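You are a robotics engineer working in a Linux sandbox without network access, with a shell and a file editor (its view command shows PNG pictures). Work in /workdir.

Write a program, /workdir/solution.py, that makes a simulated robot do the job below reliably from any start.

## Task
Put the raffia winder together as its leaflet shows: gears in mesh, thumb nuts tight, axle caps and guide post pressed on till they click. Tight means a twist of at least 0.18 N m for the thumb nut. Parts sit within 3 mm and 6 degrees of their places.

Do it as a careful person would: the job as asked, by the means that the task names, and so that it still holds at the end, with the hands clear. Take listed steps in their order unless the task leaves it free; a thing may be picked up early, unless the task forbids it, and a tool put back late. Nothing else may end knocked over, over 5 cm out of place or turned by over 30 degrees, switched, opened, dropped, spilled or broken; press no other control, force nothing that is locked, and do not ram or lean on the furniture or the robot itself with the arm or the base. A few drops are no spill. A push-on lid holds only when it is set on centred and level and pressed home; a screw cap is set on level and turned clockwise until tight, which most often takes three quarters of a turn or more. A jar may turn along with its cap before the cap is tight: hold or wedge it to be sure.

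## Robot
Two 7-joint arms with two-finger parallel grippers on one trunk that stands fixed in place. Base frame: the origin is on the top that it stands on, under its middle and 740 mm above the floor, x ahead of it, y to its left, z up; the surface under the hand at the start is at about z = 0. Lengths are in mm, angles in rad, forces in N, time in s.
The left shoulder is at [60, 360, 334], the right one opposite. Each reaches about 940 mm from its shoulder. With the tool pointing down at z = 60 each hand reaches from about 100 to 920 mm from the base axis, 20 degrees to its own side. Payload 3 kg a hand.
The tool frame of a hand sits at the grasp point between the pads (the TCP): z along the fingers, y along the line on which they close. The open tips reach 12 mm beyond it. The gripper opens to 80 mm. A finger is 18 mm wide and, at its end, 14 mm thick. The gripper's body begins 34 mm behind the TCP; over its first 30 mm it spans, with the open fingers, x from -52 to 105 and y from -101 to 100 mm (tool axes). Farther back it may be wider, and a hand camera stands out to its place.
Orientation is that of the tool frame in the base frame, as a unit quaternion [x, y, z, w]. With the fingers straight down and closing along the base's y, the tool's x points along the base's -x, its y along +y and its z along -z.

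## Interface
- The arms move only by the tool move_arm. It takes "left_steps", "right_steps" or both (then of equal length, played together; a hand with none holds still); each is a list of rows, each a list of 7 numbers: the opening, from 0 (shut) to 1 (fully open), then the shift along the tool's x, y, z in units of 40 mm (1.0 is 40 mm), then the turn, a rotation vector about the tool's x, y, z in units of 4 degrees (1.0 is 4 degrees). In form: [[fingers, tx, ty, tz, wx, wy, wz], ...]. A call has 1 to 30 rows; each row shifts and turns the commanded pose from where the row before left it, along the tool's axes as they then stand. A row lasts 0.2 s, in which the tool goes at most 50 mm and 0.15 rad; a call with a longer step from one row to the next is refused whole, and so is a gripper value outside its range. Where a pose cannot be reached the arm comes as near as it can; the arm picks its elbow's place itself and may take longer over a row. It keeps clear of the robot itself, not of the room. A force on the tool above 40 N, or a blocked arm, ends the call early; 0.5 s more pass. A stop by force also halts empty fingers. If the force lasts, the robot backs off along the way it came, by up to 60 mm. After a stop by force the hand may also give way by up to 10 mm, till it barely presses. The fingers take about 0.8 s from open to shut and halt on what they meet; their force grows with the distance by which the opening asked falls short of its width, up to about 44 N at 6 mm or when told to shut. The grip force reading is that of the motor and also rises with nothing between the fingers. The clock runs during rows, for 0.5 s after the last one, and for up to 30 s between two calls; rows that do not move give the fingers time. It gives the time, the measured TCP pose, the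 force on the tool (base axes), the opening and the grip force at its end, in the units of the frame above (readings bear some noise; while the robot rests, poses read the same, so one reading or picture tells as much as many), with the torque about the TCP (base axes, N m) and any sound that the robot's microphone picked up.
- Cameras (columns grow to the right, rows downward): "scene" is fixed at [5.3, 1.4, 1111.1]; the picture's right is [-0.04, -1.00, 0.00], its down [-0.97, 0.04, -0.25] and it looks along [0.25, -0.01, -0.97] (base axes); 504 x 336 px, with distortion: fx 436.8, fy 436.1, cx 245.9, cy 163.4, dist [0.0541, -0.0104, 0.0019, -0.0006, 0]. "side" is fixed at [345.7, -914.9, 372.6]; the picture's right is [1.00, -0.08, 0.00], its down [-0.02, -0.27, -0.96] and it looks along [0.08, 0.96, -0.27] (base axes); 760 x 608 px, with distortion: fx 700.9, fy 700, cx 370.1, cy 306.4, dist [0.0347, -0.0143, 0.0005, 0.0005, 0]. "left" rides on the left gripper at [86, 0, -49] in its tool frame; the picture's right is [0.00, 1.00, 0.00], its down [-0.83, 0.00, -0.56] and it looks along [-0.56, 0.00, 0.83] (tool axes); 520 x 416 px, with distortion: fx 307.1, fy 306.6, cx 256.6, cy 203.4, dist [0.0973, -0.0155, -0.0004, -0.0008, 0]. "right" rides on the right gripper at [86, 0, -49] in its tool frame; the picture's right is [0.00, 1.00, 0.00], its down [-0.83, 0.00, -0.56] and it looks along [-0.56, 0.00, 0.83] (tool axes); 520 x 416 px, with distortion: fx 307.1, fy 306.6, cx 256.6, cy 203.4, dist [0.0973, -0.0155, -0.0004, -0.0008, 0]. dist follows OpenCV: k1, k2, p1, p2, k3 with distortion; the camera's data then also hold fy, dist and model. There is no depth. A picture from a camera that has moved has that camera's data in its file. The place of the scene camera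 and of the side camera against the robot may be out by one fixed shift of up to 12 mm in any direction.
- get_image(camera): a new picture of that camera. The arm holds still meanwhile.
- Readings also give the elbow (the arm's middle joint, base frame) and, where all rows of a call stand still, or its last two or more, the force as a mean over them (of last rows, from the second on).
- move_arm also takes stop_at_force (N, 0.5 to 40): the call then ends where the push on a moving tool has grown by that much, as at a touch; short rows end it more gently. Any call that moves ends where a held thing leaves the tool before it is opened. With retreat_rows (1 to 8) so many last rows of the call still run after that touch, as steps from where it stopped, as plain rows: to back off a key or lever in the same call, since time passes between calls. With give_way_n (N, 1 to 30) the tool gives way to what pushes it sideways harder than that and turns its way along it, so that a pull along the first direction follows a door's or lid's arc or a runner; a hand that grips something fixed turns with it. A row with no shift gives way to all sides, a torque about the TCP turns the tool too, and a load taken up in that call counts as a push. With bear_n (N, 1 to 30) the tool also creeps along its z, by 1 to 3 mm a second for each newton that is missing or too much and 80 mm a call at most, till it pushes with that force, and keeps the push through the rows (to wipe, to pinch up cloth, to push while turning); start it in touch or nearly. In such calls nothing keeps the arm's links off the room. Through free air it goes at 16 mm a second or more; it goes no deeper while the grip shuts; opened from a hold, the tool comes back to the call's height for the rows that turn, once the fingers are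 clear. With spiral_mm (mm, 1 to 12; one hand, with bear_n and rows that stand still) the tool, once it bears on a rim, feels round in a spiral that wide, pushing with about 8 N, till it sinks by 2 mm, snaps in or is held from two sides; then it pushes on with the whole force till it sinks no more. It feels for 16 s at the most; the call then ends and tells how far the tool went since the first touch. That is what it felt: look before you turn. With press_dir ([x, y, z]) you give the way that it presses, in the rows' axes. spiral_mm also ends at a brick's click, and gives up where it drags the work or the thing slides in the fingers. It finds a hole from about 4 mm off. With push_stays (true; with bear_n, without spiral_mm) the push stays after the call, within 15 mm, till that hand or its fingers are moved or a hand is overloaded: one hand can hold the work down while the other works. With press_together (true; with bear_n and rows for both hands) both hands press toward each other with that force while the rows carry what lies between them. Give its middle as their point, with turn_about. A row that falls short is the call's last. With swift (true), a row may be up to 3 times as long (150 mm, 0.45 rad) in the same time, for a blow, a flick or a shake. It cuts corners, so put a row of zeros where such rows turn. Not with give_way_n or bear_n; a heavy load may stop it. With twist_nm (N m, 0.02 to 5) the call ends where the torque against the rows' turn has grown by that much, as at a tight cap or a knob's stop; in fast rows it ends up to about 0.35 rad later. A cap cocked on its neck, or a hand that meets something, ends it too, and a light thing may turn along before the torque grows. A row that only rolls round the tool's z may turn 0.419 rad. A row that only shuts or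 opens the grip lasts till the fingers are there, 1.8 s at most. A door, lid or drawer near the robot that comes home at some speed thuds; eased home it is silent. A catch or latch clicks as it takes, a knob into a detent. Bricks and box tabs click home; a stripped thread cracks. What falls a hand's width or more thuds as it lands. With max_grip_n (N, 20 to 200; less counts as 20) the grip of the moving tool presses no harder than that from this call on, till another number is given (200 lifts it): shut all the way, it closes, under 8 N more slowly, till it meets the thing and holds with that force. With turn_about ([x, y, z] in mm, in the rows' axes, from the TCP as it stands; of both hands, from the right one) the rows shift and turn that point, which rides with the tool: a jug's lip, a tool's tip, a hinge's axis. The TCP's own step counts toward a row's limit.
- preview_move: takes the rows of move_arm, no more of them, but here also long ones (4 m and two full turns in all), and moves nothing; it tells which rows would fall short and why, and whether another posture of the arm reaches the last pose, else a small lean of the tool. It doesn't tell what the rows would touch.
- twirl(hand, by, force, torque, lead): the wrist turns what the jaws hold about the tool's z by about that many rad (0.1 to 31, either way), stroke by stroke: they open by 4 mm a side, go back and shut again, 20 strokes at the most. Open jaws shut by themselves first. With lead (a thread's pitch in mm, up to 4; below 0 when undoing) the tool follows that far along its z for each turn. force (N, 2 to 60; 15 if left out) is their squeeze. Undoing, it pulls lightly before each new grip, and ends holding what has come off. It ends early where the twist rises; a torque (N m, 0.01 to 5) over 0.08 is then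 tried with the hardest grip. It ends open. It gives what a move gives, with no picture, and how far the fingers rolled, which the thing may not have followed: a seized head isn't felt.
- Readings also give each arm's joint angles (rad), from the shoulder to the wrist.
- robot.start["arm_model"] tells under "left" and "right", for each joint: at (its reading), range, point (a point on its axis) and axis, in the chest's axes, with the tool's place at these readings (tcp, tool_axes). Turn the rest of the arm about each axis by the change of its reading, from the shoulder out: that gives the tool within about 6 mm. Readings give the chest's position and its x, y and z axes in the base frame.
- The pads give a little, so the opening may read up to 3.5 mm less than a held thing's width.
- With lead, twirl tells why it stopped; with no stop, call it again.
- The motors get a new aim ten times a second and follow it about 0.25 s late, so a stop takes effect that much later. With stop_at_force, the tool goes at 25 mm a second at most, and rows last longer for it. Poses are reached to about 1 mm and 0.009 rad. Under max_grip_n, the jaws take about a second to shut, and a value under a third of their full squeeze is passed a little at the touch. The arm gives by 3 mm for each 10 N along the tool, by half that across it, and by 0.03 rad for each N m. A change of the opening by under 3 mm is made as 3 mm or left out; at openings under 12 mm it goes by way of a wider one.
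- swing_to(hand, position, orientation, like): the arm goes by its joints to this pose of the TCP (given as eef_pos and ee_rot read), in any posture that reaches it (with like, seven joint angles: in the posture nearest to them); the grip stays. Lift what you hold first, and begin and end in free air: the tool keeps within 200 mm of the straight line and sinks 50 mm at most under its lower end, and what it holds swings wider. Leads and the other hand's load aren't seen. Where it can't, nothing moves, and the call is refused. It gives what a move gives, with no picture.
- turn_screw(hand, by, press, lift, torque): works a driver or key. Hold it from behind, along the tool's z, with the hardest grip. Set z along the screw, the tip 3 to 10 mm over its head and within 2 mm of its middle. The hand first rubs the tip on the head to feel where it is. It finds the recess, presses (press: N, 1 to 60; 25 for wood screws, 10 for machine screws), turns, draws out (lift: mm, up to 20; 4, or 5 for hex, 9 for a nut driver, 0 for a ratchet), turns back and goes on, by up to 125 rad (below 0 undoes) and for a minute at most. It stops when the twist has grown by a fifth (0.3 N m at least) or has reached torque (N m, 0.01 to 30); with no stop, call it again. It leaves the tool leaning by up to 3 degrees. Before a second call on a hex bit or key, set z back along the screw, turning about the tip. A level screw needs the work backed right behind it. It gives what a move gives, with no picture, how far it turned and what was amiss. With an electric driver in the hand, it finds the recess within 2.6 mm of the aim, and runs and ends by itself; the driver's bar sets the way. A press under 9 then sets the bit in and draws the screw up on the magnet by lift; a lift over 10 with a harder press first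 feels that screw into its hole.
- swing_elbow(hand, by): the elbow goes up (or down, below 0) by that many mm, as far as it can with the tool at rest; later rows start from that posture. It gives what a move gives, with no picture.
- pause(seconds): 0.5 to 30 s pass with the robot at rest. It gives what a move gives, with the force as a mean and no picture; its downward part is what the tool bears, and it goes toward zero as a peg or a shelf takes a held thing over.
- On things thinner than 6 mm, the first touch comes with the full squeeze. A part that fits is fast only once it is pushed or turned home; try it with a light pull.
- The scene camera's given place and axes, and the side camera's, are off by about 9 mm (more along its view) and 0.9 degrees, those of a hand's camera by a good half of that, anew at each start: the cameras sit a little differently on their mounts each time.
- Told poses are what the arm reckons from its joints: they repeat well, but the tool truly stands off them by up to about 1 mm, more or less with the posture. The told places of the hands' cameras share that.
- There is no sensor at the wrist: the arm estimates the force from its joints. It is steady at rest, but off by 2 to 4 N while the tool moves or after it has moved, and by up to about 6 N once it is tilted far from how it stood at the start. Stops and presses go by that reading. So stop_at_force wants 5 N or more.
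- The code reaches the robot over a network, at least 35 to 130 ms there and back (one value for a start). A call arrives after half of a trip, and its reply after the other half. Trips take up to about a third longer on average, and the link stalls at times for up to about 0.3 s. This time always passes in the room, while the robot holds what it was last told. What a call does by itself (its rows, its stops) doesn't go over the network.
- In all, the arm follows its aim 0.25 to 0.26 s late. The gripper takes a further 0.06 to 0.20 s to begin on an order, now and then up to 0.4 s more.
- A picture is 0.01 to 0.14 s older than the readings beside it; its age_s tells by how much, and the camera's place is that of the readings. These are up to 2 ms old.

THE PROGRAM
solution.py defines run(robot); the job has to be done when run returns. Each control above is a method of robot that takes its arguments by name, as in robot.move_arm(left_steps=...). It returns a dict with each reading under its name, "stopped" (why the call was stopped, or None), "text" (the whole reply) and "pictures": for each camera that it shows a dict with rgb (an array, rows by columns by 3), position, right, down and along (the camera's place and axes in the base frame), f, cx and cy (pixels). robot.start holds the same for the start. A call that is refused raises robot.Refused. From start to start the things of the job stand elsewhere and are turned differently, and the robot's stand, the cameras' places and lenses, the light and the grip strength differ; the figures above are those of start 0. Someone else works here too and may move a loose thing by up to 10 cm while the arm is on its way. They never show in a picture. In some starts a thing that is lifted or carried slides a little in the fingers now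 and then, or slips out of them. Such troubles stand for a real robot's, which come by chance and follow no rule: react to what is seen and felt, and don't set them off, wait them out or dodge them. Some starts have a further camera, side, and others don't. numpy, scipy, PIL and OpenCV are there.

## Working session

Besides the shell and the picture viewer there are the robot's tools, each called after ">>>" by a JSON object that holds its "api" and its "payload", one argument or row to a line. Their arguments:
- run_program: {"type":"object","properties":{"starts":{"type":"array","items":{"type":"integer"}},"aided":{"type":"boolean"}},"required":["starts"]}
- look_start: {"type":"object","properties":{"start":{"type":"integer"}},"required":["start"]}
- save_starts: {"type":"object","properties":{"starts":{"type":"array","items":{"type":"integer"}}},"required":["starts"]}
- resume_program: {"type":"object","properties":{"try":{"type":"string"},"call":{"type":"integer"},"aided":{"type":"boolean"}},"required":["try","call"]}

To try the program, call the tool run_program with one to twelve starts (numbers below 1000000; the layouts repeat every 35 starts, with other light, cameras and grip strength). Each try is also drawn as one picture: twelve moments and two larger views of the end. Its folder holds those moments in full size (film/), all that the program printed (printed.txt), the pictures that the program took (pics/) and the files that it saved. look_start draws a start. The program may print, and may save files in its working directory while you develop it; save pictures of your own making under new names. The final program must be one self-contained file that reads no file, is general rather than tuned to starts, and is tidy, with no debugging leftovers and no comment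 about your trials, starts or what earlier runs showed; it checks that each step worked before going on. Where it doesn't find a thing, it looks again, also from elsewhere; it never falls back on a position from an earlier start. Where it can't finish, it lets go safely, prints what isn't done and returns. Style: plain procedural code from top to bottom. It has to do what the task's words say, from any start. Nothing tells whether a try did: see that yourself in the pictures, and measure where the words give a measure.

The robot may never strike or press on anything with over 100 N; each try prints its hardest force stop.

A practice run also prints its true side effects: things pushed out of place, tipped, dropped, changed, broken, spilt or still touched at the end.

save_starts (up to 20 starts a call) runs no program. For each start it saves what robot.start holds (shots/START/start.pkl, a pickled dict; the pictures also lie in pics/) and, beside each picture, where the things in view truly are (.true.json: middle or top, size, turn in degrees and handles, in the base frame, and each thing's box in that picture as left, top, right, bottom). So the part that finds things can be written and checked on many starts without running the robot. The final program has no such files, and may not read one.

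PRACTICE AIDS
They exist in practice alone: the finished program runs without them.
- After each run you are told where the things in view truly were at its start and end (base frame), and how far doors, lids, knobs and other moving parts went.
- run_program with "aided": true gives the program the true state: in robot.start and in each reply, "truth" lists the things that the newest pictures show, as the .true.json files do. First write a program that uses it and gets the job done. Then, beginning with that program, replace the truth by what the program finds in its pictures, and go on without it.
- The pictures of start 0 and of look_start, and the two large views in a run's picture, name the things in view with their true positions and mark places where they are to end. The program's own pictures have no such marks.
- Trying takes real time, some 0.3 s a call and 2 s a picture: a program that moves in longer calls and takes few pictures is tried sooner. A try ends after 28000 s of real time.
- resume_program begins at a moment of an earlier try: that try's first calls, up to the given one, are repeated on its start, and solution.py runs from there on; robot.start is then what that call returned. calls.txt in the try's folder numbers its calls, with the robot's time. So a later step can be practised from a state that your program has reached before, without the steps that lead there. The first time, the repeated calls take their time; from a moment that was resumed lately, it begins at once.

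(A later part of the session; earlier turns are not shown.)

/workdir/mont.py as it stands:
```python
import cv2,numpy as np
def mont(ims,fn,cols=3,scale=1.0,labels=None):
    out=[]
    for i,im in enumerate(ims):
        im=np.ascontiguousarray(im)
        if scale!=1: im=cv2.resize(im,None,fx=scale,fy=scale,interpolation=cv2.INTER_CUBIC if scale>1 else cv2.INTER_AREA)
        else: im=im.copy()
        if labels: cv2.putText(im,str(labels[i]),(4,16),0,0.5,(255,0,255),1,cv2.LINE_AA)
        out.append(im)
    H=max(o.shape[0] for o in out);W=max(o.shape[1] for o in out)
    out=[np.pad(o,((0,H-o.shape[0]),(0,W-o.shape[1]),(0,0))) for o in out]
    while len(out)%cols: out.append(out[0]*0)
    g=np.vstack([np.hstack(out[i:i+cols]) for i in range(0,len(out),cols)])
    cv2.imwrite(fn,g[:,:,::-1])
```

>>> {"api": "run_program", "payload": {
  "starts": [262,263,264,265,266,267,268,269,270,271,272,273],
  "aided": false
}}

```text
start 262: the program ran to its end; ended at 1076 s after 555 calls; force stops 0; side effects: none; picture: runs/064_start262/film.png
truly, at the start (base frame, mm): brass bush middle [325.0, 208.0, 5.0], turned 152.0 degrees; brass bush middle [461.0, -83.0, 5.0], turned 38.0 degrees; brass bush middle [280.0, 91.0, 5.0], turned -174.0 degrees; large gear middle [284.0, -248.0, 20.0], turned 85.0 degrees; small gear middle [238.0, -376.0, 20.0], turned 86.0 degrees; middle gear middle [277.0, 31.0, 9.0], turned -86.0 degrees; pillar middle [116.0, 208.0, 14.0], turned -135.0 degrees; pillar middle [194.0, -20.0, 14.0], turned 135.0 degrees; gear guard middle [500.0, -35.0, 15.0], turned -90.0 degrees; hand wheel middle [348.0, -460.0, 20.0], turned -88.0 degrees; reel middle [223.0, 186.0, 27.0], turned 16.0 degrees; card core middle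 [255.0, -105.0, 24.0], turned -50.0 degrees; top flange middle [344.0, 357.0, 9.0], turned 162.0 degrees; small raffia spool middle [608.0, 230.0, 25.0], turned 112.0 degrees; thumb nut middle [280.0, -168.0, 7.0], turned 145.0 degrees; thumb nut middle [474.0, -188.0, 7.0], turned 114.0 degrees
truly, at the end (base frame, mm): brass bush middle [385.0, -37.0, 23.0], turned 134.0 degrees; brass bush middle [385.0, -130.0, 23.0], turned -24.0 degrees; brass bush middle [385.0, -76.0, 23.0], turned -128.0 degrees; large gear middle [385.0, -130.0, 48.0], turned 5.0 degrees; small gear middle [385.0, -37.0, 48.0], turned 94.0 degrees; middle gear middle [385.0, -76.0, 37.0], turned -118.0 degrees; pillar middle [385.0, -193.0, 32.0], turned -135.0 degrees; pillar middle [385.0, 17.0, 32.0], turned 126.0 degrees; gear guard middle [384.0, -87.0, 49.0], turned -90.0 degrees; hand wheel middle [386.0, -130.0, 74.0], turned -85.0 degrees; reel middle [385.0, -37.0, 80.0], turned 2.0 degrees; card core middle [385.0, -37.0, 83.0], turned -55.0 degrees; top flange middle [385.0, -37.0, 115.0], turned 113.0 degrees; small raffia spool middle [384.0, 114.0, 43.0], turned 127.0 degrees; thumb nut middle [385.0, 17.0, 59.0], turned 167.0 degrees; thumb nut middle [385.0, -193.0, 59.0], turned 16.0 degrees
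The winder is put together.

start 263: the program ran to its end; ended at 1078 s after 548 calls; force stops 0; side effects: none; picture: runs/064_start263/film.png
truly, at the start (base frame, mm): brass bush middle [331.0, 169.0, 5.0], turned 61.0 degrees; brass bush middle [377.0, -257.0, 5.0], turned -140.0 degrees; brass bush middle [364.0, -339.0, 5.0], turned 83.0 degrees; large gear middle [385.0, -416.0, 20.0], turned 106.0 degrees; small gear middle [280.0, -101.0, 20.0], turned 164.0 degrees; middle gear middle [185.0, -39.0, 9.0], turned 89.0 degrees; pillar middle [245.0, 157.0, 14.0], turned 70.0 degrees; pillar middle [445.0, -49.0, 14.0], turned -148.0 degrees; gear guard middle [500.0, -35.0, 15.0], turned -90.0 degrees; hand wheel middle [545.0, -305.0, 20.0], turned -60.0 degrees; reel middle [163.0, 255.0, 27.0], turned -6.0 degrees; card core middle [297.0, 80.0, 24.0], turned 172.0 degrees; top flange middle [305.0, 307.0, 9.0], turned 168.0 degrees; small raffia spool middle [436.0, 270.0, 25.0], turned 151.0 degrees; thumb nut middle [231.0, -326.0, 7.0], turned 59.0 degrees; thumb nut middle [298.0, -207.0, 7.0], turned -150.0 degrees
truly, at the end (base frame, mm): brass bush middle [385.0, -37.0, 23.0], turned 65.0 degrees; brass bush middle [385.0, -130.0, 23.0], turned -155.0 degrees; brass bush middle [385.0, -76.0, 23.0], turned -127.0 degrees; large gear middle [385.0, -130.0, 48.0], turned 174.0 degrees; small gear middle [385.0, -37.0, 48.0], turned -109.0 degrees; middle gear middle [385.0, -76.0, 37.0], turned 31.0 degrees; pillar middle [385.0, 17.0, 32.0], turned 71.0 degrees; pillar middle [385.0, -193.0, 32.0], turned -100.0 degrees; gear guard middle [385.0, -88.0, 49.0], turned -90.0 degrees; hand wheel middle [385.0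, -130.0, 74.0], turned -96.0 degrees; reel middle [385.0, -37.0, 80.0], turned -20.0 degrees; card core middle [386.0, -37.0, 83.0], turned 98.0 degrees; top flange middle [385.0, -37.0, 115.0], turned 138.0 degrees; small raffia spool middle [385.0, 114.0, 43.0], turned 137.0 degrees; thumb nut middle [385.0, 17.0, 59.0], turned 159.0 degrees; thumb nut middle [385.0, -193.0, 59.0], turned 144.0 degrees
The winder is put together.

start 264: the program ran to its end; ended at 1097 s after 559 calls; force stops 0; side effects: none; picture: runs/064_start264/film.png
truly, at the start (base frame, mm): brass bush middle [331.0, 383.0, 5.0], turned 44.0 degrees; brass bush middle [476.0, -274.0, 5.0], turned 162.0 degrees; brass bush middle [338.0, -397.0, 5.0], turned -135.0 degrees; large gear middle [177.0, -492.0, 20.0], turned 103.0 degrees; small gear middle [448.0, -222.0, 20.0], turned -106.0 degrees; middle gear middle [165.0, -200.0, 9.0], turned 15.0 degrees; pillar middle [297.0, 57.0, 14.0], turned -132.0 degrees; pillar middle [140.0, 38.0, 14.0], turned -88.0 degrees; gear guard middle [500.0, -85.0, 15.0], turned -90.0 degrees; hand wheel middle [477.0, -419.0, 20.0], turned 54.0 degrees; reel middle [281.0, -126.0, 27.0], turned 149.0 degrees; card core middle [462.0, 217.0, 24.0], turned 51.0 degrees; top flange middle [172.0, 197.0, 9.0], turned -157.0 degrees; small raffia spool middle [366.0, 273.0, 25.0], turned -16.0 degrees; thumb nut middle [282.0, 7.0, 7.0], turned 81.0 degrees; thumb nut middle [369.0, -538.0, 7.0], turned 121.0 degrees
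truly, at the end (base frame, mm): brass bush middle [385.0, -126.0, 23.0], turned 5.0 degrees; brass bush middle [385.0, -180.0, 23.0], turned -129.0 degrees; brass bush middle [385.0, -87.0, 23.0], turned -91.0 degrees; large gear middle [385.0, -180.0, 48.0], turned 179.0 degrees; small gear middle [385.0, -87.0, 48.0], turned -98.0 degrees; middle gear middle [385.0, -126.0, 37.0], turned -20.0 degrees; pillar middle [385.0, -33.0, 32.0], turned -117.0 degrees; pillar middle [385.0, -243.0, 32.0], turned -177.0 degrees; gear guard middle [385.0, -138.0, 49.0], turned -90.0 degrees; hand wheel middle [385.0, -180.0, 74.0], turned -91.0 degrees; reel middle [385.0, -87.0, 80.0], turned 170.0 degrees; card core middle [386.0, -87.0, 83.0], turned 35.0 degrees; top flange middle [385.0, -87.0, 115.0], turned -157.0 degrees; small raffia spool middle [385.0, 63.0, 43.0], turned -121.0 degrees; thumb nut middle [385.0, -33.0, 59.0], turned 154.0 degrees; thumb nut middle [385.0, -243.0, 59.0], turned -164.0 degrees
The winder is put together.

start 265: the program ran to its end; ended at 1353 s after 658 calls; force stops 0; side effects: none; picture: runs/064_start265/film.png
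truly, at the start (base frame, mm): brass bush middle [308.0, -88.0, 5.0], turned -85.0 degrees; brass bush middle [360.0, -310.0, 5.0], turned 5.0 degrees; brass bush middle [238.0, -107.0, 5.0], turned 166.0 degrees; large gear middle [158.0, -55.0, 20.0], turned 81.0 degrees; small gear middle [247.0, -339.0, 20.0], turned 3.0 degrees; middle gear middle [460.0, -283.0, 9.0], turned -29.0 degrees; pillar middle [290.0, 165.0, 14.0], turned 92.0 degrees; pillar middle [186.0, 62.0, 14.0], turned 35.0 degrees; gear guard middle [500.0, -35.0, 15.0], turned -90.0 degrees; hand wheel middle [376.0, -479.0, 20.0], turned -58.0 degrees; reel middle [156.0, 264.0, 27.0], turned -113.0 degrees; card core middle [295.0, 72.0, 24.0], turned 124.0 degrees; top flange middle [185.0, 133.0, 9.0], turned 60.0 degrees; small raffia spool middle [363.0, 243.0, 25.0], turned -173.0 degrees; thumb nut middle [448.0, 36.0, 7.0], turned -172.0 degrees; thumb nut middle [388.0, -365.0, 7.0], turned 6.0 degrees
truly, at the end (base frame, mm): brass bush middle [385.0, -76.0, 23.0], turned 35.0 degrees; brass bush middle [385.0, -130.0, 23.0], turned -47.0 degrees; brass bush middle [385.0, -37.0, 23.0], turned -176.0 degrees; large gear middle [385.0, -130.0, 48.0], turned 5.0 degrees; small gear middle [385.0, -37.0, 48.0], turned 96.0 degrees; middle gear middle [385.0, -76.0, 37.0], turned -73.0 degrees; pillar middle [385.0, -193.0, 32.0], turned 63.0 degrees; pillar middle [385.0, 17.0, 32.0], turned 36.0 degrees; gear guard middle [385.0, -89.0, 49.0], turned -90.0 degrees; hand wheel middle [385.0, -130.0, 74.0], turned -85.0 degrees; reel middle [385.0, -37.0, 80.0], turned -86.0 degrees; card core middle [385.0, -37.0, 83.0], turned 109.0 degrees; top flange middle [385.0, -37.0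, 115.0], turned 21.0 degrees; small raffia spool middle [384.0, 112.0, 43.0], turned 156.0 degrees; thumb nut middle [385.0, 17.0, 59.0], turned -81.0 degrees; thumb nut middle [385.0, -193.0, 59.0], turned 170.0 degrees
The bush has slipped from the fingers.
The flange has slipped from the fingers.
The winder is put together.

start 266: the program ran to its end; ended at 1455 s after 712 calls; force stops 0; side effects: none; picture: runs/064_start266/film.png
truly, at the start (base frame, mm): brass bush middle [355.0, 216.0, 5.0], turned 28.0 degrees; brass bush middle [218.0, -313.0, 5.0], turned 96.0 degrees; brass bush middle [233.0, -58.0, 5.0], turned -12.0 degrees; large gear middle [103.0, -214.0, 20.0], turned -65.0 degrees; small gear middle [242.0, -112.0, 20.0], turned -18.0 degrees; middle gear middle [206.0, -498.0, 9.0], turned -65.0 degrees; pillar middle [226.0, 252.0, 14.0], turned -47.0 degrees; pillar middle [96.0, 67.0, 14.0], turned 19.0 degrees; gear guard middle [450.0, -85.0, 15.0], turned -90.0 degrees; hand wheel middle [475.0, -376.0, 20.0], turned 28.0 degrees; reel middle [289.0, 164.0, 27.0], turned 20.0 degrees; card core middle [282.0, 364.0, 24.0], turned 48.0 degrees; top flange middle [393.0, 325.0, 9.0], turned -155.0 degrees; small raffia spool middle [437.0, 169.0, 25.0], turned 132.0 degrees; thumb nut middle [292.0, -305.0, 7.0], turned -78.0 degrees; thumb nut middle [250.0, -412.0, 7.0], turned -62.0 degrees
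truly, at the end (base frame, mm): brass bush middle [335.0, -87.0, 23.0], turned -40.0 degrees; brass bush middle [335.0, -180.0, 23.0], turned 114.0 degrees; brass bush middle [335.0, -126.0, 23.0], turned 52.0 degrees; large gear middle [335.0, -180.0, 48.0], turned -90.0 degrees; small gear middle [335.0, -87.0, 48.0], turned 100.0 degrees; middle gear middle [335.0, -126.0, 37.0], turned 41.0 degrees; pillar middle [335.0, -243.0, 32.0], turned -54.0 degrees; pillar middle [335.0, -33.0, 32.0], turned -85.0 degrees; gear guard middle [334.0, -138.0, 49.0], turned -90.0 degrees; hand wheel middle [335.0, -180.0, 74.0], turned -90.0 degrees; reel middle [335.0, -87.0, 80.0], turned 12.0 degrees; card core middle [335.0, -86.0, 83.0], turned 2.0 degrees; top flange middle [335.0, -87.0, 115.0], turned 160.0 degrees; small raffia spool middle [335.0, 64.0, 43.0], turned 129.0 degrees; thumb nut middle [335.0, -243.0, 59.0], turned -44.0 degrees; thumb nut middle [335.0, -33.0, 59.0], turned 45.0 degrees
The cap has slipped from the fingers.
The winder is put together.

start 267: the program ran to its end; ended at 1141 s after 602 calls; force stops 2, the hardest at 40 N; side effects: none; picture: runs/064_start267/film.png
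truly, at the start (base frame, mm): brass bush middle [152.0, 15.0, 5.0], turned 34.0 degrees; brass bush middle [229.0, -352.0, 5.0], turned -140.0 degrees; brass bush middle [376.0, -343.0, 5.0], turned -112.0 degrees; large gear middle [485.0, -537.0, 20.0], turned -57.0 degrees; small gear middle [225.0, 130.0, 20.0], turned -7.0 degrees; middle gear middle [95.0, -79.0, 9.0], turned 34.0 degrees; pillar middle [105.0, -208.0, 14.0], turned 47.0 degrees; pillar middle [305.0, 109.0, 14.0], turned 135.0 degrees; gear guard middle [450.0, -135.0, 15.0], turned -90.0 degrees; hand wheel middle [354.0, -420.0, 20.0], turned 1.0 degrees; reel middle [382.0, 119.0, 27.0], turned 26.0 degrees; card core middle [217.0, -124.0, 24.0], turned 12.0 degrees; top flange middle [308.0, 282.0, 9.0], turned -28.0 degrees; small raffia spool middle [399.0, 232.0, 25.0], turned -107.0 degrees; thumb nut middle [221.0, -74.0, 7.0], turned 4.0 degrees; thumb nut middle [228.0, -178.0, 7.0], turned -165.0 degrees
truly, at the end (base frame, mm): brass bush middle [335.0, -137.0, 23.0], turned 13.0 degrees; brass bush middle [335.0, -230.0, 23.0], turned 173.0 degrees; brass bush middle [335.0, -176.0, 23.0], turned -173.0 degrees; large gear middle [335.0, -230.0, 48.0], turned 2.0 degrees; small gear middle [335.0, -137.0, 48.0], turned -88.0 degrees; middle gear middle [335.0, -176.0, 37.0], turned -23.0 degrees; pillar middle [335.0, -293.0, 32.0], turned 29.0 degrees; pillar middle [335.0, -83.0, 32.0], turned 151.0 degrees; gear guard middle [336.0, -189.0, 49.0], turned -90.0 degrees; hand wheel middle [335.0, -231.0, 74.0], turned -87.0 degrees; reel middle [335.0, -137.0, 80.0], turned 4.0 degrees; card core middle [335.0, -137.0, 83.0], turned 12.0 degrees; top flange middle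 [335.0, -137.0, 115.0], turned -87.0 degrees; small raffia spool middle [334.0, 13.0, 43.0], turned 147.0 degrees; thumb nut middle [335.0, -293.0, 59.0], turned -9.0 degrees; thumb nut middle [335.0, -83.0, 59.0], turned -138.0 degrees
The winder is put together.

start 268: the program ran to its end; ended at 1251 s after 626 calls; force stops 1, the hardest at 40 N; side effects: none; picture: runs/064_start268/film.png
truly, at the start (base frame, mm): brass bush middle [449.0, 109.0, 5.0], turned -95.0 degrees; brass bush middle [407.0, -80.0, 5.0], turned 43.0 degrees; brass bush middle [420.0, -234.0, 5.0], turned 15.0 degrees; large gear middle [474.0, -332.0, 20.0], turned 164.0 degrees; small gear middle [272.0, -257.0, 20.0], turned 155.0 degrees; middle gear middle [123.0, -229.0, 9.0], turned 12.0 degrees; pillar middle [344.0, 249.0, 14.0], turned -3.0 degrees; pillar middle [398.0, 256.0, 14.0], turned -180.0 degrees; gear guard middle [450.0, -35.0, 15.0], turned -90.0 degrees; hand wheel middle [169.0, -440.0, 20.0], turned 92.0 degrees; reel middle [167.0, -8.0, 27.0], turned 101.0 degrees; card core middle [236.0, -32.0, 24.0], turned -82.0 degrees; top flange middle [179.0, 141.0, 9.0], turned 174.0 degrees; small raffia spool middle [218.0, 368.0, 25.0], turned 138.0 degrees; thumb nut middle [217.0, -233.0, 7.0], turned 67.0 degrees; thumb nut middle [391.0, -131.0, 7.0], turned 176.0 degrees
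truly, at the end (base frame, mm): brass bush middle [335.0, -130.0, 23.0], turned -111.0 degrees; brass bush middle [335.0, -76.0, 23.0], turned -18.0 degrees; brass bush middle [335.0, -37.0, 23.0], turned 67.0 degrees; large gear middle [335.0, -130.0, 48.0], turned -87.0 degrees; small gear middle [335.0, -37.0, 48.0], turned -81.0 degrees; middle gear middle [335.0, -76.0, 37.0], turned -3.0 degrees; pillar middle [335.0, 17.0, 32.0], turned 57.0 degrees; pillar middle [335.0, -193.0, 32.0], turned 131.0 degrees; gear guard middle [336.0, -88.0, 49.0], turned -90.0 degrees; hand wheel middle [335.0, -129.0, 74.0], turned -87.0 degrees; reel middle [335.0, -37.0, 80.0], turned 101.0 degrees; card core middle [334.0, -36.0, 83.0], turned -97.0 degrees; top flange middle [335.0, -37.0, 115.0], turned 129.0 degrees; small raffia spool middle [336.0, 112.0, 43.0], turned 34.0 degrees; thumb nut middle [335.0, -193.0, 59.0], turned 77.0 degrees; thumb nut middle [335.0, 17.0, 59.0], turned -114.0 degrees
The winder is put together.

start 269: the program ran to its end; ended at 1128 s after 581 calls; force stops 0; side effects: none; picture: runs/064_start269/film.png
truly, at the start (base frame, mm): brass bush middle [219.0, 34.0, 5.0], turned 92.0 degrees; brass bush middle [180.0, 276.0, 5.0], turned -8.0 degrees; brass bush middle [285.0, 84.0, 5.0], turned -38.0 degrees; large gear middle [78.0, -137.0, 20.0], turned -152.0 degrees; small gear middle [308.0, -52.0, 20.0], turned -146.0 degrees; middle gear middle [311.0, -172.0, 9.0], turned -153.0 degrees; pillar middle [496.0, 446.0, 14.0], turned -69.0 degrees; pillar middle [268.0, 305.0, 14.0], turned 20.0 degrees; gear guard middle [500.0, 165.0, 15.0], turned -90.0 degrees; hand wheel middle [483.0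, -167.0, 20.0], turned 78.0 degrees; reel middle [236.0, 383.0, 27.0], turned -102.0 degrees; card core middle [250.0, 203.0, 24.0], turned 146.0 degrees; top flange middle [388.0, 410.0, 9.0], turned 133.0 degrees; small raffia spool middle [421.0, 555.0, 25.0], turned 119.0 degrees; thumb nut middle [481.0, -36.0, 7.0], turned 13.0 degrees; thumb nut middle [597.0, -147.0, 7.0], turned 39.0 degrees
truly, at the end (base frame, mm): brass bush middle [385.0, 124.0, 23.0], turned 54.0 degrees; brass bush middle [385.0, 70.0, 23.0], turned -23.0 degrees; brass bush middle [385.0, 163.0, 23.0], turned -37.0 degrees; large gear middle [385.0, 70.0, 48.0], turned -82.0 degrees; small gear middle [385.0, 163.0, 48.0], turned -82.0 degrees; middle gear middle [385.0, 124.0, 37.0], turned -143.0 degrees; pillar middle [385.0, 217.0, 32.0], turned -71.0 degrees; pillar middle [385.0, 7.0, 32.0], turned -41.0 degrees; gear guard middle [384.0, 112.0, 49.0], turned -90.0 degrees; hand wheel middle [385.0, 70.0, 74.0], turned -82.0 degrees; reel middle [385.0, 163.0, 80.0], turned -84.0 degrees; card core middle [385.0, 163.0, 83.0], turned 147.0 degrees; top flange middle [385.0, 163.0, 115.0], turned 148.0 degrees; small raffia spool middle [385.0, 314.0, 43.0], turned 89.0 degrees; thumb nut middle [385.0, 217.0, 59.0], turned -40.0 degrees; thumb nut middle [385.0, 7.0, 59.0], turned 64.0 degrees
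The winder is put together.

start 270: the program ran to its end; ended at 1038 s after 513 calls; force stops 1, the hardest at 46 N; side effects: none; picture: runs/064_start270/film.png
truly, at the start (base frame, mm): brass bush middle [311.0, 111.0, 5.0], turned 141.0 degrees; brass bush middle [229.0, 17.0, 5.0], turned -75.0 degrees; brass bush middle [288.0, -473.0, 5.0], turned -14.0 degrees; large gear middle [185.0, -441.0, 20.0], turned 91.0 degrees; small gear middle [197.0, -147.0, 20.0], turned 38.0 degrees; middle gear middle [233.0, -556.0, 9.0], turned -67.0 degrees; pillar middle [443.0, -185.0, 14.0], turned -113.0 degrees; pillar middle [300.0, -10.0, 14.0], turned 16.0 degrees; gear guard middle [500.0, -135.0, 15.0], turned -90.0 degrees; hand wheel middle [477.0, -353.0, 20.0], turned 1.0 degrees; reel middle [190.0, 173.0, 27.0], turned 5.0 degrees; card core middle [375.0, 93.0, 24.0], turned -24.0 degrees; top flange middle [340.0, 215.0, 9.0], turned -24.0 degrees; small raffia spool middle [303.0, -122.0, 25.0], turned -23.0 degrees; thumb nut middle [497.0, -456.0, 7.0], turned 156.0 degrees; thumb nut middle [182.0, -228.0, 7.0], turned 154.0 degrees
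truly, at the end (base frame, mm): brass bush middle [385.0, -176.0, 23.0], turned -39.0 degrees; brass bush middle [385.0, -137.0, 23.0], turned -107.0 degrees; brass bush middle [385.0, -230.0, 23.0], turned 67.0 degrees; large gear middle [385.0, -230.0, 48.0], turned 175.0 degrees; small gear middle [385.0, -137.0, 48.0], turned 76.0 degrees; middle gear middle [385.0, -176.0, 37.0], turned -61.0 degrees; pillar middle [386.0, -293.0, 32.0], turned -22.0 degrees; pillar middle [385.0, -82.0, 32.0], turned 16.0 degrees; gear guard middle [386.0, -188.0, 49.0], turned -90.0 degrees; hand wheel middle [386.0, -230.0, 74.0], turned -95.0 degrees; reel middle [386.0, -137.0, 80.0], turned 75.0 degrees; card core middle [385.0, -137.0, 83.0], turned -84.0 degrees; top flange middle [385.0, -137.0, 115.0], turned -70.0 degrees; small raffia spool middle [386.0, 14.0, 43.0], turned 22.0 degrees; thumb nut middle [385.0, -293.0, 59.0], turned -148.0 degrees; thumb nut middle [385.0, -83.0, 59.0], turned -174.0 degrees
The winder is put together.

start 271: the program ran to its end; ended at 940 s after 498 calls; force stops 0; side effects: none; picture: runs/064_start271/film.png
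truly, at the start (base frame, mm): brass bush middle [302.0, -143.0, 5.0], turned 114.0 degrees; brass bush middle [459.0, 32.0, 5.0], turned -27.0 degrees; brass bush middle [374.0, 306.0, 5.0], turned 165.0 degrees; large gear middle [142.0, 45.0, 20.0], turned -64.0 degrees; small gear middle [260.0, 202.0, 20.0], turned 47.0 degrees; middle gear middle [298.0, 84.0, 9.0], turned 75.0 degrees; pillar middle [314.0, 200.0, 14.0], turned -151.0 degrees; pillar middle [472.0, 309.0, 14.0], turned 89.0 degrees; gear guard middle [500.0, 65.0, 15.0], turned -90.0 degrees; hand wheel middle [436.0, -216.0, 20.0], turned 14.0 degrees; reel middle [319.0, 373.0, 27.0], turned -173.0 degrees; card core middle [310.0, 506.0, 24.0], turned 142.0 degrees; top flange middle [156.0, 151.0, 9.0], turned -135.0 degrees; small raffia spool middle [174.0, 253.0, 25.0], turned 21.0 degrees; thumb nut middle [334.0, -216.0, 7.0], turned -108.0 degrees; thumb nut middle [159.0, -46.0, 7.0], turned -167.0 degrees
truly, at the end (base frame, mm): brass bush middle [385.0, 63.0, 23.0], turned -156.0 degrees; brass bush middle [385.0, -30.0, 23.0], turned -69.0 degrees; brass bush middle [385.0, 24.0, 23.0], turned 144.0 degrees; large gear middle [385.0, -30.0, 48.0], turned 1.0 degrees; small gear middle [385.0, 63.0, 48.0], turned 90.0 degrees; middle gear middle [385.0, 24.0, 37.0], turned 45.0 degrees; pillar middle [385.0, 117.0, 32.0], turned -105.0 degrees; pillar middle [386.0, -93.0, 32.0], turned 129.0 degrees; gear guard middle [385.0, 12.0, 49.0], turned -90.0 degrees; hand wheel middle [385.0, -30.0, 74.0], turned -89.0 degrees; reel middle [385.0, 63.0, 80.0], turned 179.0 degrees; card core middle [385.0, 63.0, 83.0], turned 82.0 degrees; top flange middle [385.0, 63.0,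 115.0], turned -119.0 degrees; small raffia spool middle [384.0, 213.0, 43.0], turned 22.0 degrees; thumb nut middle [385.0, 117.0, 59.0], turned -74.0 degrees; thumb nut middle [385.0, -93.0, 59.0], turned 144.0 degrees
The winder is put together.

start 272: the program ran to its end; ended at 1153 s after 561 calls; force stops 0; side effects: none; picture: runs/064_start272/film.png
truly, at the start (base frame, mm): brass bush middle [461.0, 71.0, 5.0], turned -17.0 degrees; brass bush middle [110.0, 84.0, 5.0], turned 106.0 degrees; brass bush middle [479.0, -100.0, 5.0], turned -171.0 degrees; large gear middle [418.0, -272.0, 20.0], turned -22.0 degrees; small gear middle [144.0, -168.0, 20.0], turned -153.0 degrees; middle gear middle [271.0, 93.0, 9.0], turned 93.0 degrees; pillar middle [477.0, 319.0, 14.0], turned -102.0 degrees; pillar middle [318.0, 36.0, 14.0], turned 80.0 degrees; gear guard middle [500.0, 65.0, 15.0], turned -90.0 degrees; hand wheel middle [130.0, -57.0, 20.0], turned 159.0 degrees; reel middle [316.0, 281.0, 27.0], turned -39.0 degrees; card core middle [97.0, 223.0, 24.0], turned -165.0 degrees; top flange middle [180.0, 144.0, 9.0], turned 111.0 degrees; small raffia spool middle [365.0, 410.0, 25.0], turned -57.0 degrees; thumb nut middle [281.0, 168.0, 7.0], turned 167.0 degrees; thumb nut middle [429.0, -153.0, 7.0], turned 112.0 degrees
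truly, at the end (base frame, mm): brass bush middle [385.0, -30.0, 23.0], turned 111.0 degrees; brass bush middle [385.0, 24.0, 23.0], turned 50.0 degrees; brass bush middle [385.0, 63.0, 23.0], turned -156.0 degrees; large gear middle [385.0, -30.0, 48.0], turned 6.0 degrees; small gear middle [385.0, 63.0, 48.0], turned -80.0 degrees; middle gear middle [385.0, 24.0, 37.0], turned 60.0 degrees; pillar middle [386.0, -93.0, 32.0], turned -22.0 degrees; pillar middle [385.0, 117.0, 32.0], turned 35.0 degrees; gear guard middle [385.0, 13.0, 49.0], turned -90.0 degrees; hand wheel middle [385.0, -30.0, 74.0], turned -84.0 degrees; reel middle [385.0, 63.0, 80.0], turned 8.0 degrees; card core middle [384.0, 64.0, 83.0], turned -179.0 degrees; top flange middle [385.0, 64.0, 115.0], turned 94.0 degrees; small raffia spool middle [385.0, 213.0, 43.0], turned -87.0 degrees; thumb nut middle [385.0, -93.0, 59.0], turned -132.0 degrees; thumb nut middle [385.0, 117.0, 59.0], turned 105.0 degrees
The pillar has slipped from the fingers.
The winder is put together.

start 273: the program ran to its end; ended at 1912 s after 1077 calls; force stops 1, the hardest at 40 N; side effects: none; picture: runs/064_start273/film.png
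truly, at the start (base frame, mm): brass bush middle [482.0, 27.0, 5.0], turned 157.0 degrees; brass bush middle [220.0, 350.0, 5.0], turned -7.0 degrees; brass bush middle [224.0, -213.0, 5.0], turned -21.0 degrees; large gear middle [291.0, 51.0, 20.0], turned 12.0 degrees; small gear middle [263.0, -272.0, 20.0], turned -95.0 degrees; middle gear middle [335.0, -229.0, 9.0], turned -153.0 degrees; pillar middle [450.0, 181.0, 14.0], turned 103.0 degrees; pillar middle [417.0, 339.0, 14.0], turned -31.0 degrees; gear guard middle [500.0, 65.0, 15.0], turned -90.0 degrees; hand wheel middle [149.0, 114.0, 20.0], turned 83.0 degrees; reel middle [332.0, 347.0, 27.0], turned -16.0 degrees; card core middle [426.0, 443.0, 24.0], turned 69.0 degrees; top flange middle [211.0, 240.0, 9.0], turned -87.0 degrees; small raffia spool middle [515.0, 379.0, 25.0], turned -92.0 degrees; thumb nut middle [261.0, 168.0, 7.0], turned -169.0 degrees; thumb nut middle [512.0, -186.0, 7.0], turned -179.0 degrees
truly, at the end (base frame, mm): brass bush middle [385.0, -30.0, 23.0], turned 113.0 degrees; brass bush middle [385.0, 24.0, 23.0], turned -69.0 degrees; brass bush middle [385.0, 63.0, 23.0], turned -4.0 degrees; large gear middle [385.0, -30.0, 48.0], turned -87.0 degrees; small gear middle [385.0, 63.0, 48.0], turned -88.0 degrees; middle gear middle [385.0, 24.0, 37.0], turned 132.0 degrees; pillar middle [385.0, -93.0, 32.0], turned 13.0 degrees; pillar middle [385.0, 118.0, 32.0], turned -61.0 degrees; gear guard middle [385.0, 13.0, 49.0], turned -90.0 degrees; hand wheel middle [385.0, -30.0, 74.0], turned -87.0 degrees; reel middle [385.0, 63.0, 80.0], turned 3.0 degrees; card core middle [384.0, 62.0, 83.0], turned -19.0 degrees; top flange middle [385.0, 63.0,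 115.0], turned -87.0 degrees; small raffia spool middle [384.0, 214.0, 43.0], turned -138.0 degrees; thumb nut middle [385.0, 117.0, 59.0], turned -103.0 degrees; thumb nut middle [385.0, -93.0, 59.0], turned -166.0 degrees
The winder is put together.
```

```bash
cd /workdir && md5sum solution.py && cat endv.py && export OMP_NUM_THREADS=1 OPENBLAS_NUM_THREADS=1 PYTHONPATH=.:$PYTHONPATH && python endv.py 064 && ls runs/064_start273 runs/064_start273/film && ls runs/064_start273/pics | wc -l
```

```text
66980c043d0c739b94455bfb57e6cb20  solution.py
# python endv.py batch: the last hand picture that shows the post (confirm) of each try
import sys,glob,os,cv2
from mont import mont
ims=[];labels=[]
for d in sorted(glob.glob(f'runs/{sys.argv[1]}_start*')):
    fs=sorted(glob.glob(d+'/pics/*.png'),key=lambda f:int(os.path.basename(f).split('_')[0]))
    if len(sys.argv)>2:
        f=sorted(glob.glob(d+'/film/*.png'))[-1]
    else: f=fs[-1]
    ims.append(cv2.imread(f)[:,:,::-1]);labels.append(d[-3:]+' '+os.path.basename(f))
mont(ims,'v/a.png',4,0.85,labels)
runs/064_start273:
calls.txt
film
film.png
pics
printed.txt
solution.py

runs/064_start273/film:
00_0s.png
01_51s.png
02_125s.png
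03_196s.png
04_307s.png
05_468s.png
06_640s.png
07_831s.png
08_1025s.png
09_1270s.png
10_1577s.png
11_1912s.png
320
```

```bash
cd /workdir && head -30 runs/064_start273/calls.txt | cut -c1-260; cat runs/064_start273/printed.txt
```

```text
1 0.5 s preview_move
2 2.5 s move_arm
3 4.6 s move_arm
4 6.7 s move_arm
5 7.7 s move_arm
6 7.8 s preview_move
7 10.3 s move_arm
8 10.4 s get_image
9 10.6 s preview_move
10 13.4 s move_arm
11 13.5 s get_image
12 13.7 s preview_move
13 15.8 s move_arm
14 17.8 s move_arm
15 17.9 s get_image
16 18.2 s preview_move
17 20.2 s move_arm
18 22.2 s move_arm
19 24.3 s move_arm
20 25.3 s move_arm
21 25.5 s preview_move
22 27.6 s move_arm
23 29.7 s move_arm
24 31.7 s move_arm
25 33.1 s move_arm
26 33.2 s get_image
27 33.5 s preview_move
28 36.5 s move_arm
29 36.6 s get_image
30 36.8 s preview_move
The winder is put together.
```

View /workdir/v/a.png

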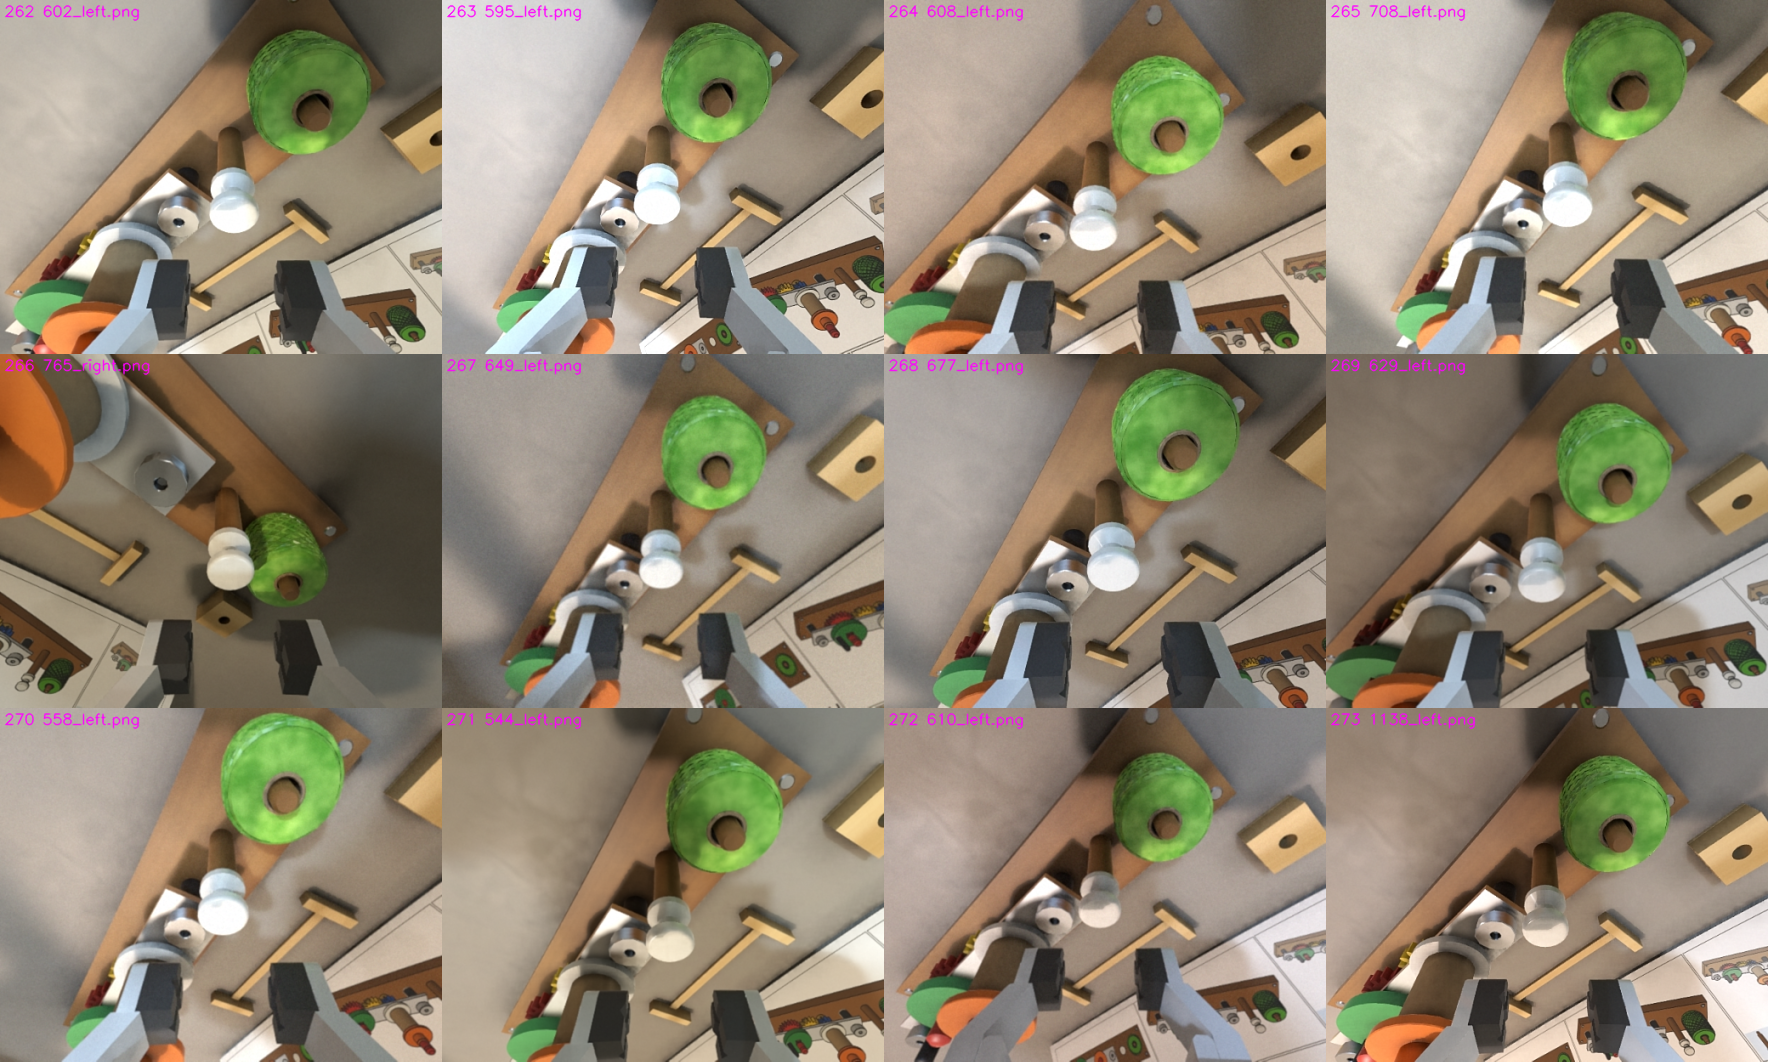

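View /workdir/runs/064_start273/film.png

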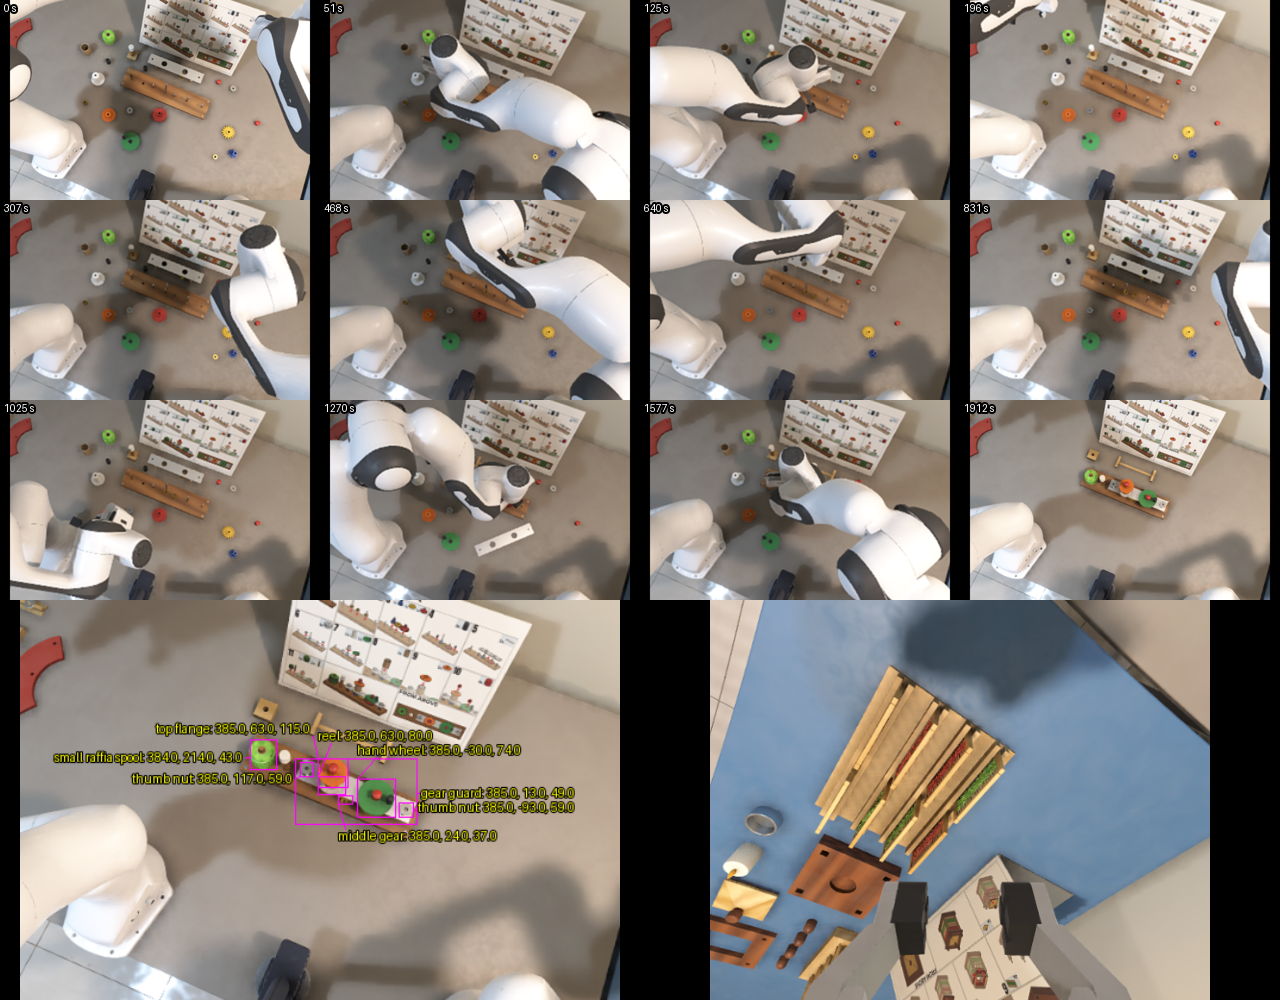

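```bash
cd /workdir && export OMP_NUM_THREADS=1 OPENBLAS_NUM_THREADS=1 PYTHONPATH=.:$PYTHONPATH && cat mont.py && ls runs/064_start262/pics | tail -24 && cat runs/064_start262/pics/602_left.json | head -c 900; echo; python - <<'E'
import cv2,glob
f=sorted(glob.glob('/workdir/runs/064_start262/film/*.png'))[-1]; print(f,cv2.imread(f).shape)
E
```

```text
import cv2,numpy as np
def mont(ims,fn,cols=3,scale=1.0,labels=None):
    out=[]
    for i,im in enumerate(ims):
        im=np.ascontiguousarray(im)
        if scale!=1: im=cv2.resize(im,None,fx=scale,fy=scale,interpolation=cv2.INTER_CUBIC if scale>1 else cv2.INTER_AREA)
        else: im=im.copy()
        if labels: cv2.putText(im,str(labels[i]),(4,16),0,0.5,(255,0,255),1,cv2.LINE_AA)
        out.append(im)
    H=max(o.shape[0] for o in out);W=max(o.shape[1] for o in out)
    out=[np.pad(o,((0,H-o.shape[0]),(0,W-o.shape[1]),(0,0))) for o in out]
    while len(out)%cols: out.append(out[0]*0)
    g=np.vstack([np.hstack(out[i:i+cols]) for i in range(0,len(out),cols)])
    cv2.imwrite(fn,g[:,:,::-1])
522_right.json
522_right.png
528_right.json
528_right.png
538_right.json
538_right.png
541_right.json
541_right.png
547_right.json
547_right.png
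557_right.json
557_right.png
570_left.json
570_left.png
576_left.json
576_left.png
582_left.json
582_left.png
585_left.json
585_left.png
592_left.json
592_left.png
602_left.json
602_left.png
{"position": [324.4, 124.7, 184.9], "right": [0.7249, 0.6889, -0.0083], "down": [0.5741, -0.5974, 0.56], "along": [0.3808, -0.4107, -0.8284], "f": 307.1, "cx": 256.6, "cy": 203.4, "fy": 306.6, "dist": [0.0973, -0.0155, -0.0004, -0.0008, 0], "model": "radial", "age_s": 0.039}
/workdir/runs/064_start262/film/11_1076s.png (400, 640, 3)
```

```bash
cd /workdir && export OMP_NUM_THREADS=1 OPENBLAS_NUM_THREADS=1 PYTHONPATH=.:$PYTHONPATH && cat > capv.py <<'E'
# python capv.py batch start:x:y ... : late hand pictures of both caps (x, y = tall axle)
import sys,glob,os,cv2,json,numpy as np
from mont import mont
ims=[];labels=[]
for a in sys.argv[2:]:
    s,x,y=a.split(':');x=float(x);y=float(y)
    d=f'runs/{sys.argv[1]}_start{s}'
    fs=sorted(glob.glob(d+'/pics/*.png'),key=lambda f:int(os.path.basename(f).split('_')[0]))
    for name,p in (('tall',[x,y,136]),('wheel',[x,y-93,80])):
        got=None
        for f in fs[::-1][:14]:
            c=json.load(open(f[:-3]+'json'))
            v=np.array([c['right'],c['down'],c['along']])@(np.array(p)-c['position'])
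            if v[2]<40: continue
            u=c['f']*v[0]/v[2]+c['cx'];w=c['f']*v[1]/v[2]+c['cy']
            if 45<u<475 and 40<w<(270 if 110<u<410 else 330): got=f,u,w,v[2];break
        if not got: ims.append(np.zeros((260,260,3),np.uint8));labels.append(s+' none');continue
        f,u,w,z=got;im=cv2.imread(f)[:,:,::-1];r=int(c['f']*45/z)
        im=np.pad(im,((r,r),(r,r),(0,0)))[int(w):int(w)+2*r,int(u):int(u)+2*r]
        ims.append(cv2.resize(im,(260,260),interpolation=cv2.INTER_CUBIC));labels.append(f'{s} {name} '+os.path.basename(f)[:-4])
mont(ims,'v/a.png',6,1,labels)
E
python capv.py 064 262:385:-37 263:385:-37 264:385:-87 265:385:-37 266:335:-87 267:335:-137 268:335:-37 269:385:163 270:385:-137 271:385:63 272:385:63 273:385:63
```

```text
(no output)
```

View /workdir/v/a.png

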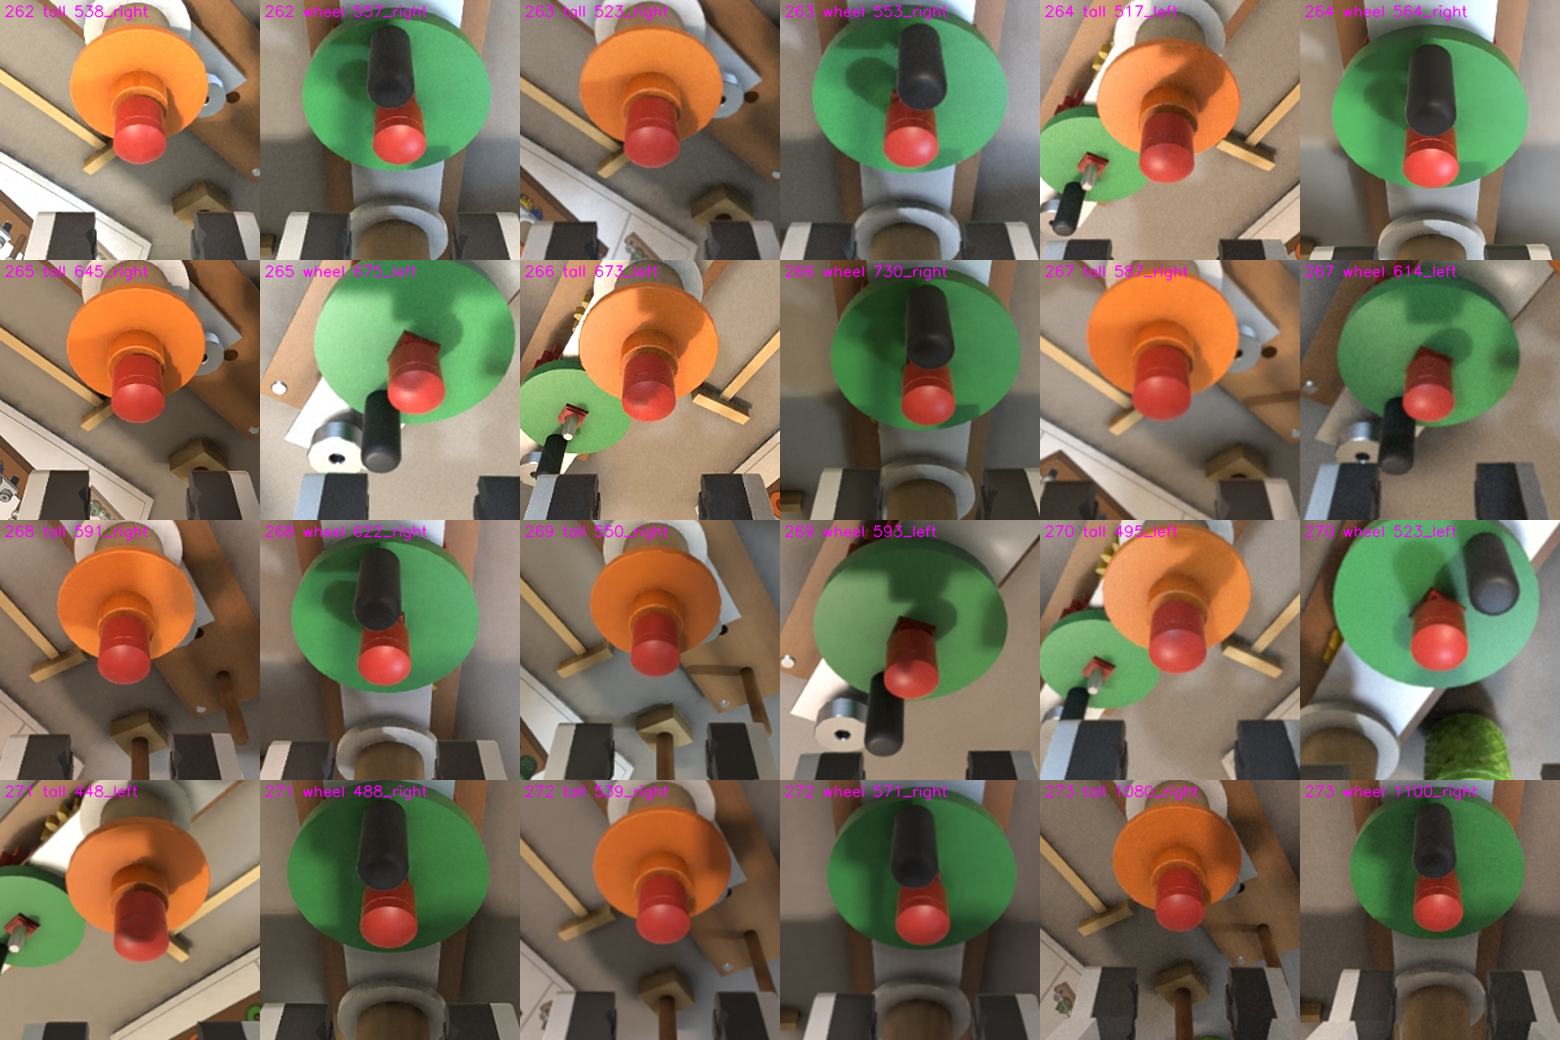

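```bash
cd /workdir && cmp solution.py runs/064_start273/solution.py && echo same file; for s in 267 268 270 273; do echo "== $s"; grep -v -E "^[0-9]+ [0-9.]+ s [a-z_]+$" runs/064_start$s/calls.txt | cut -c1-200 | head -40; done
```

```text
same file
== 267
== 268
== 270
== 273
```

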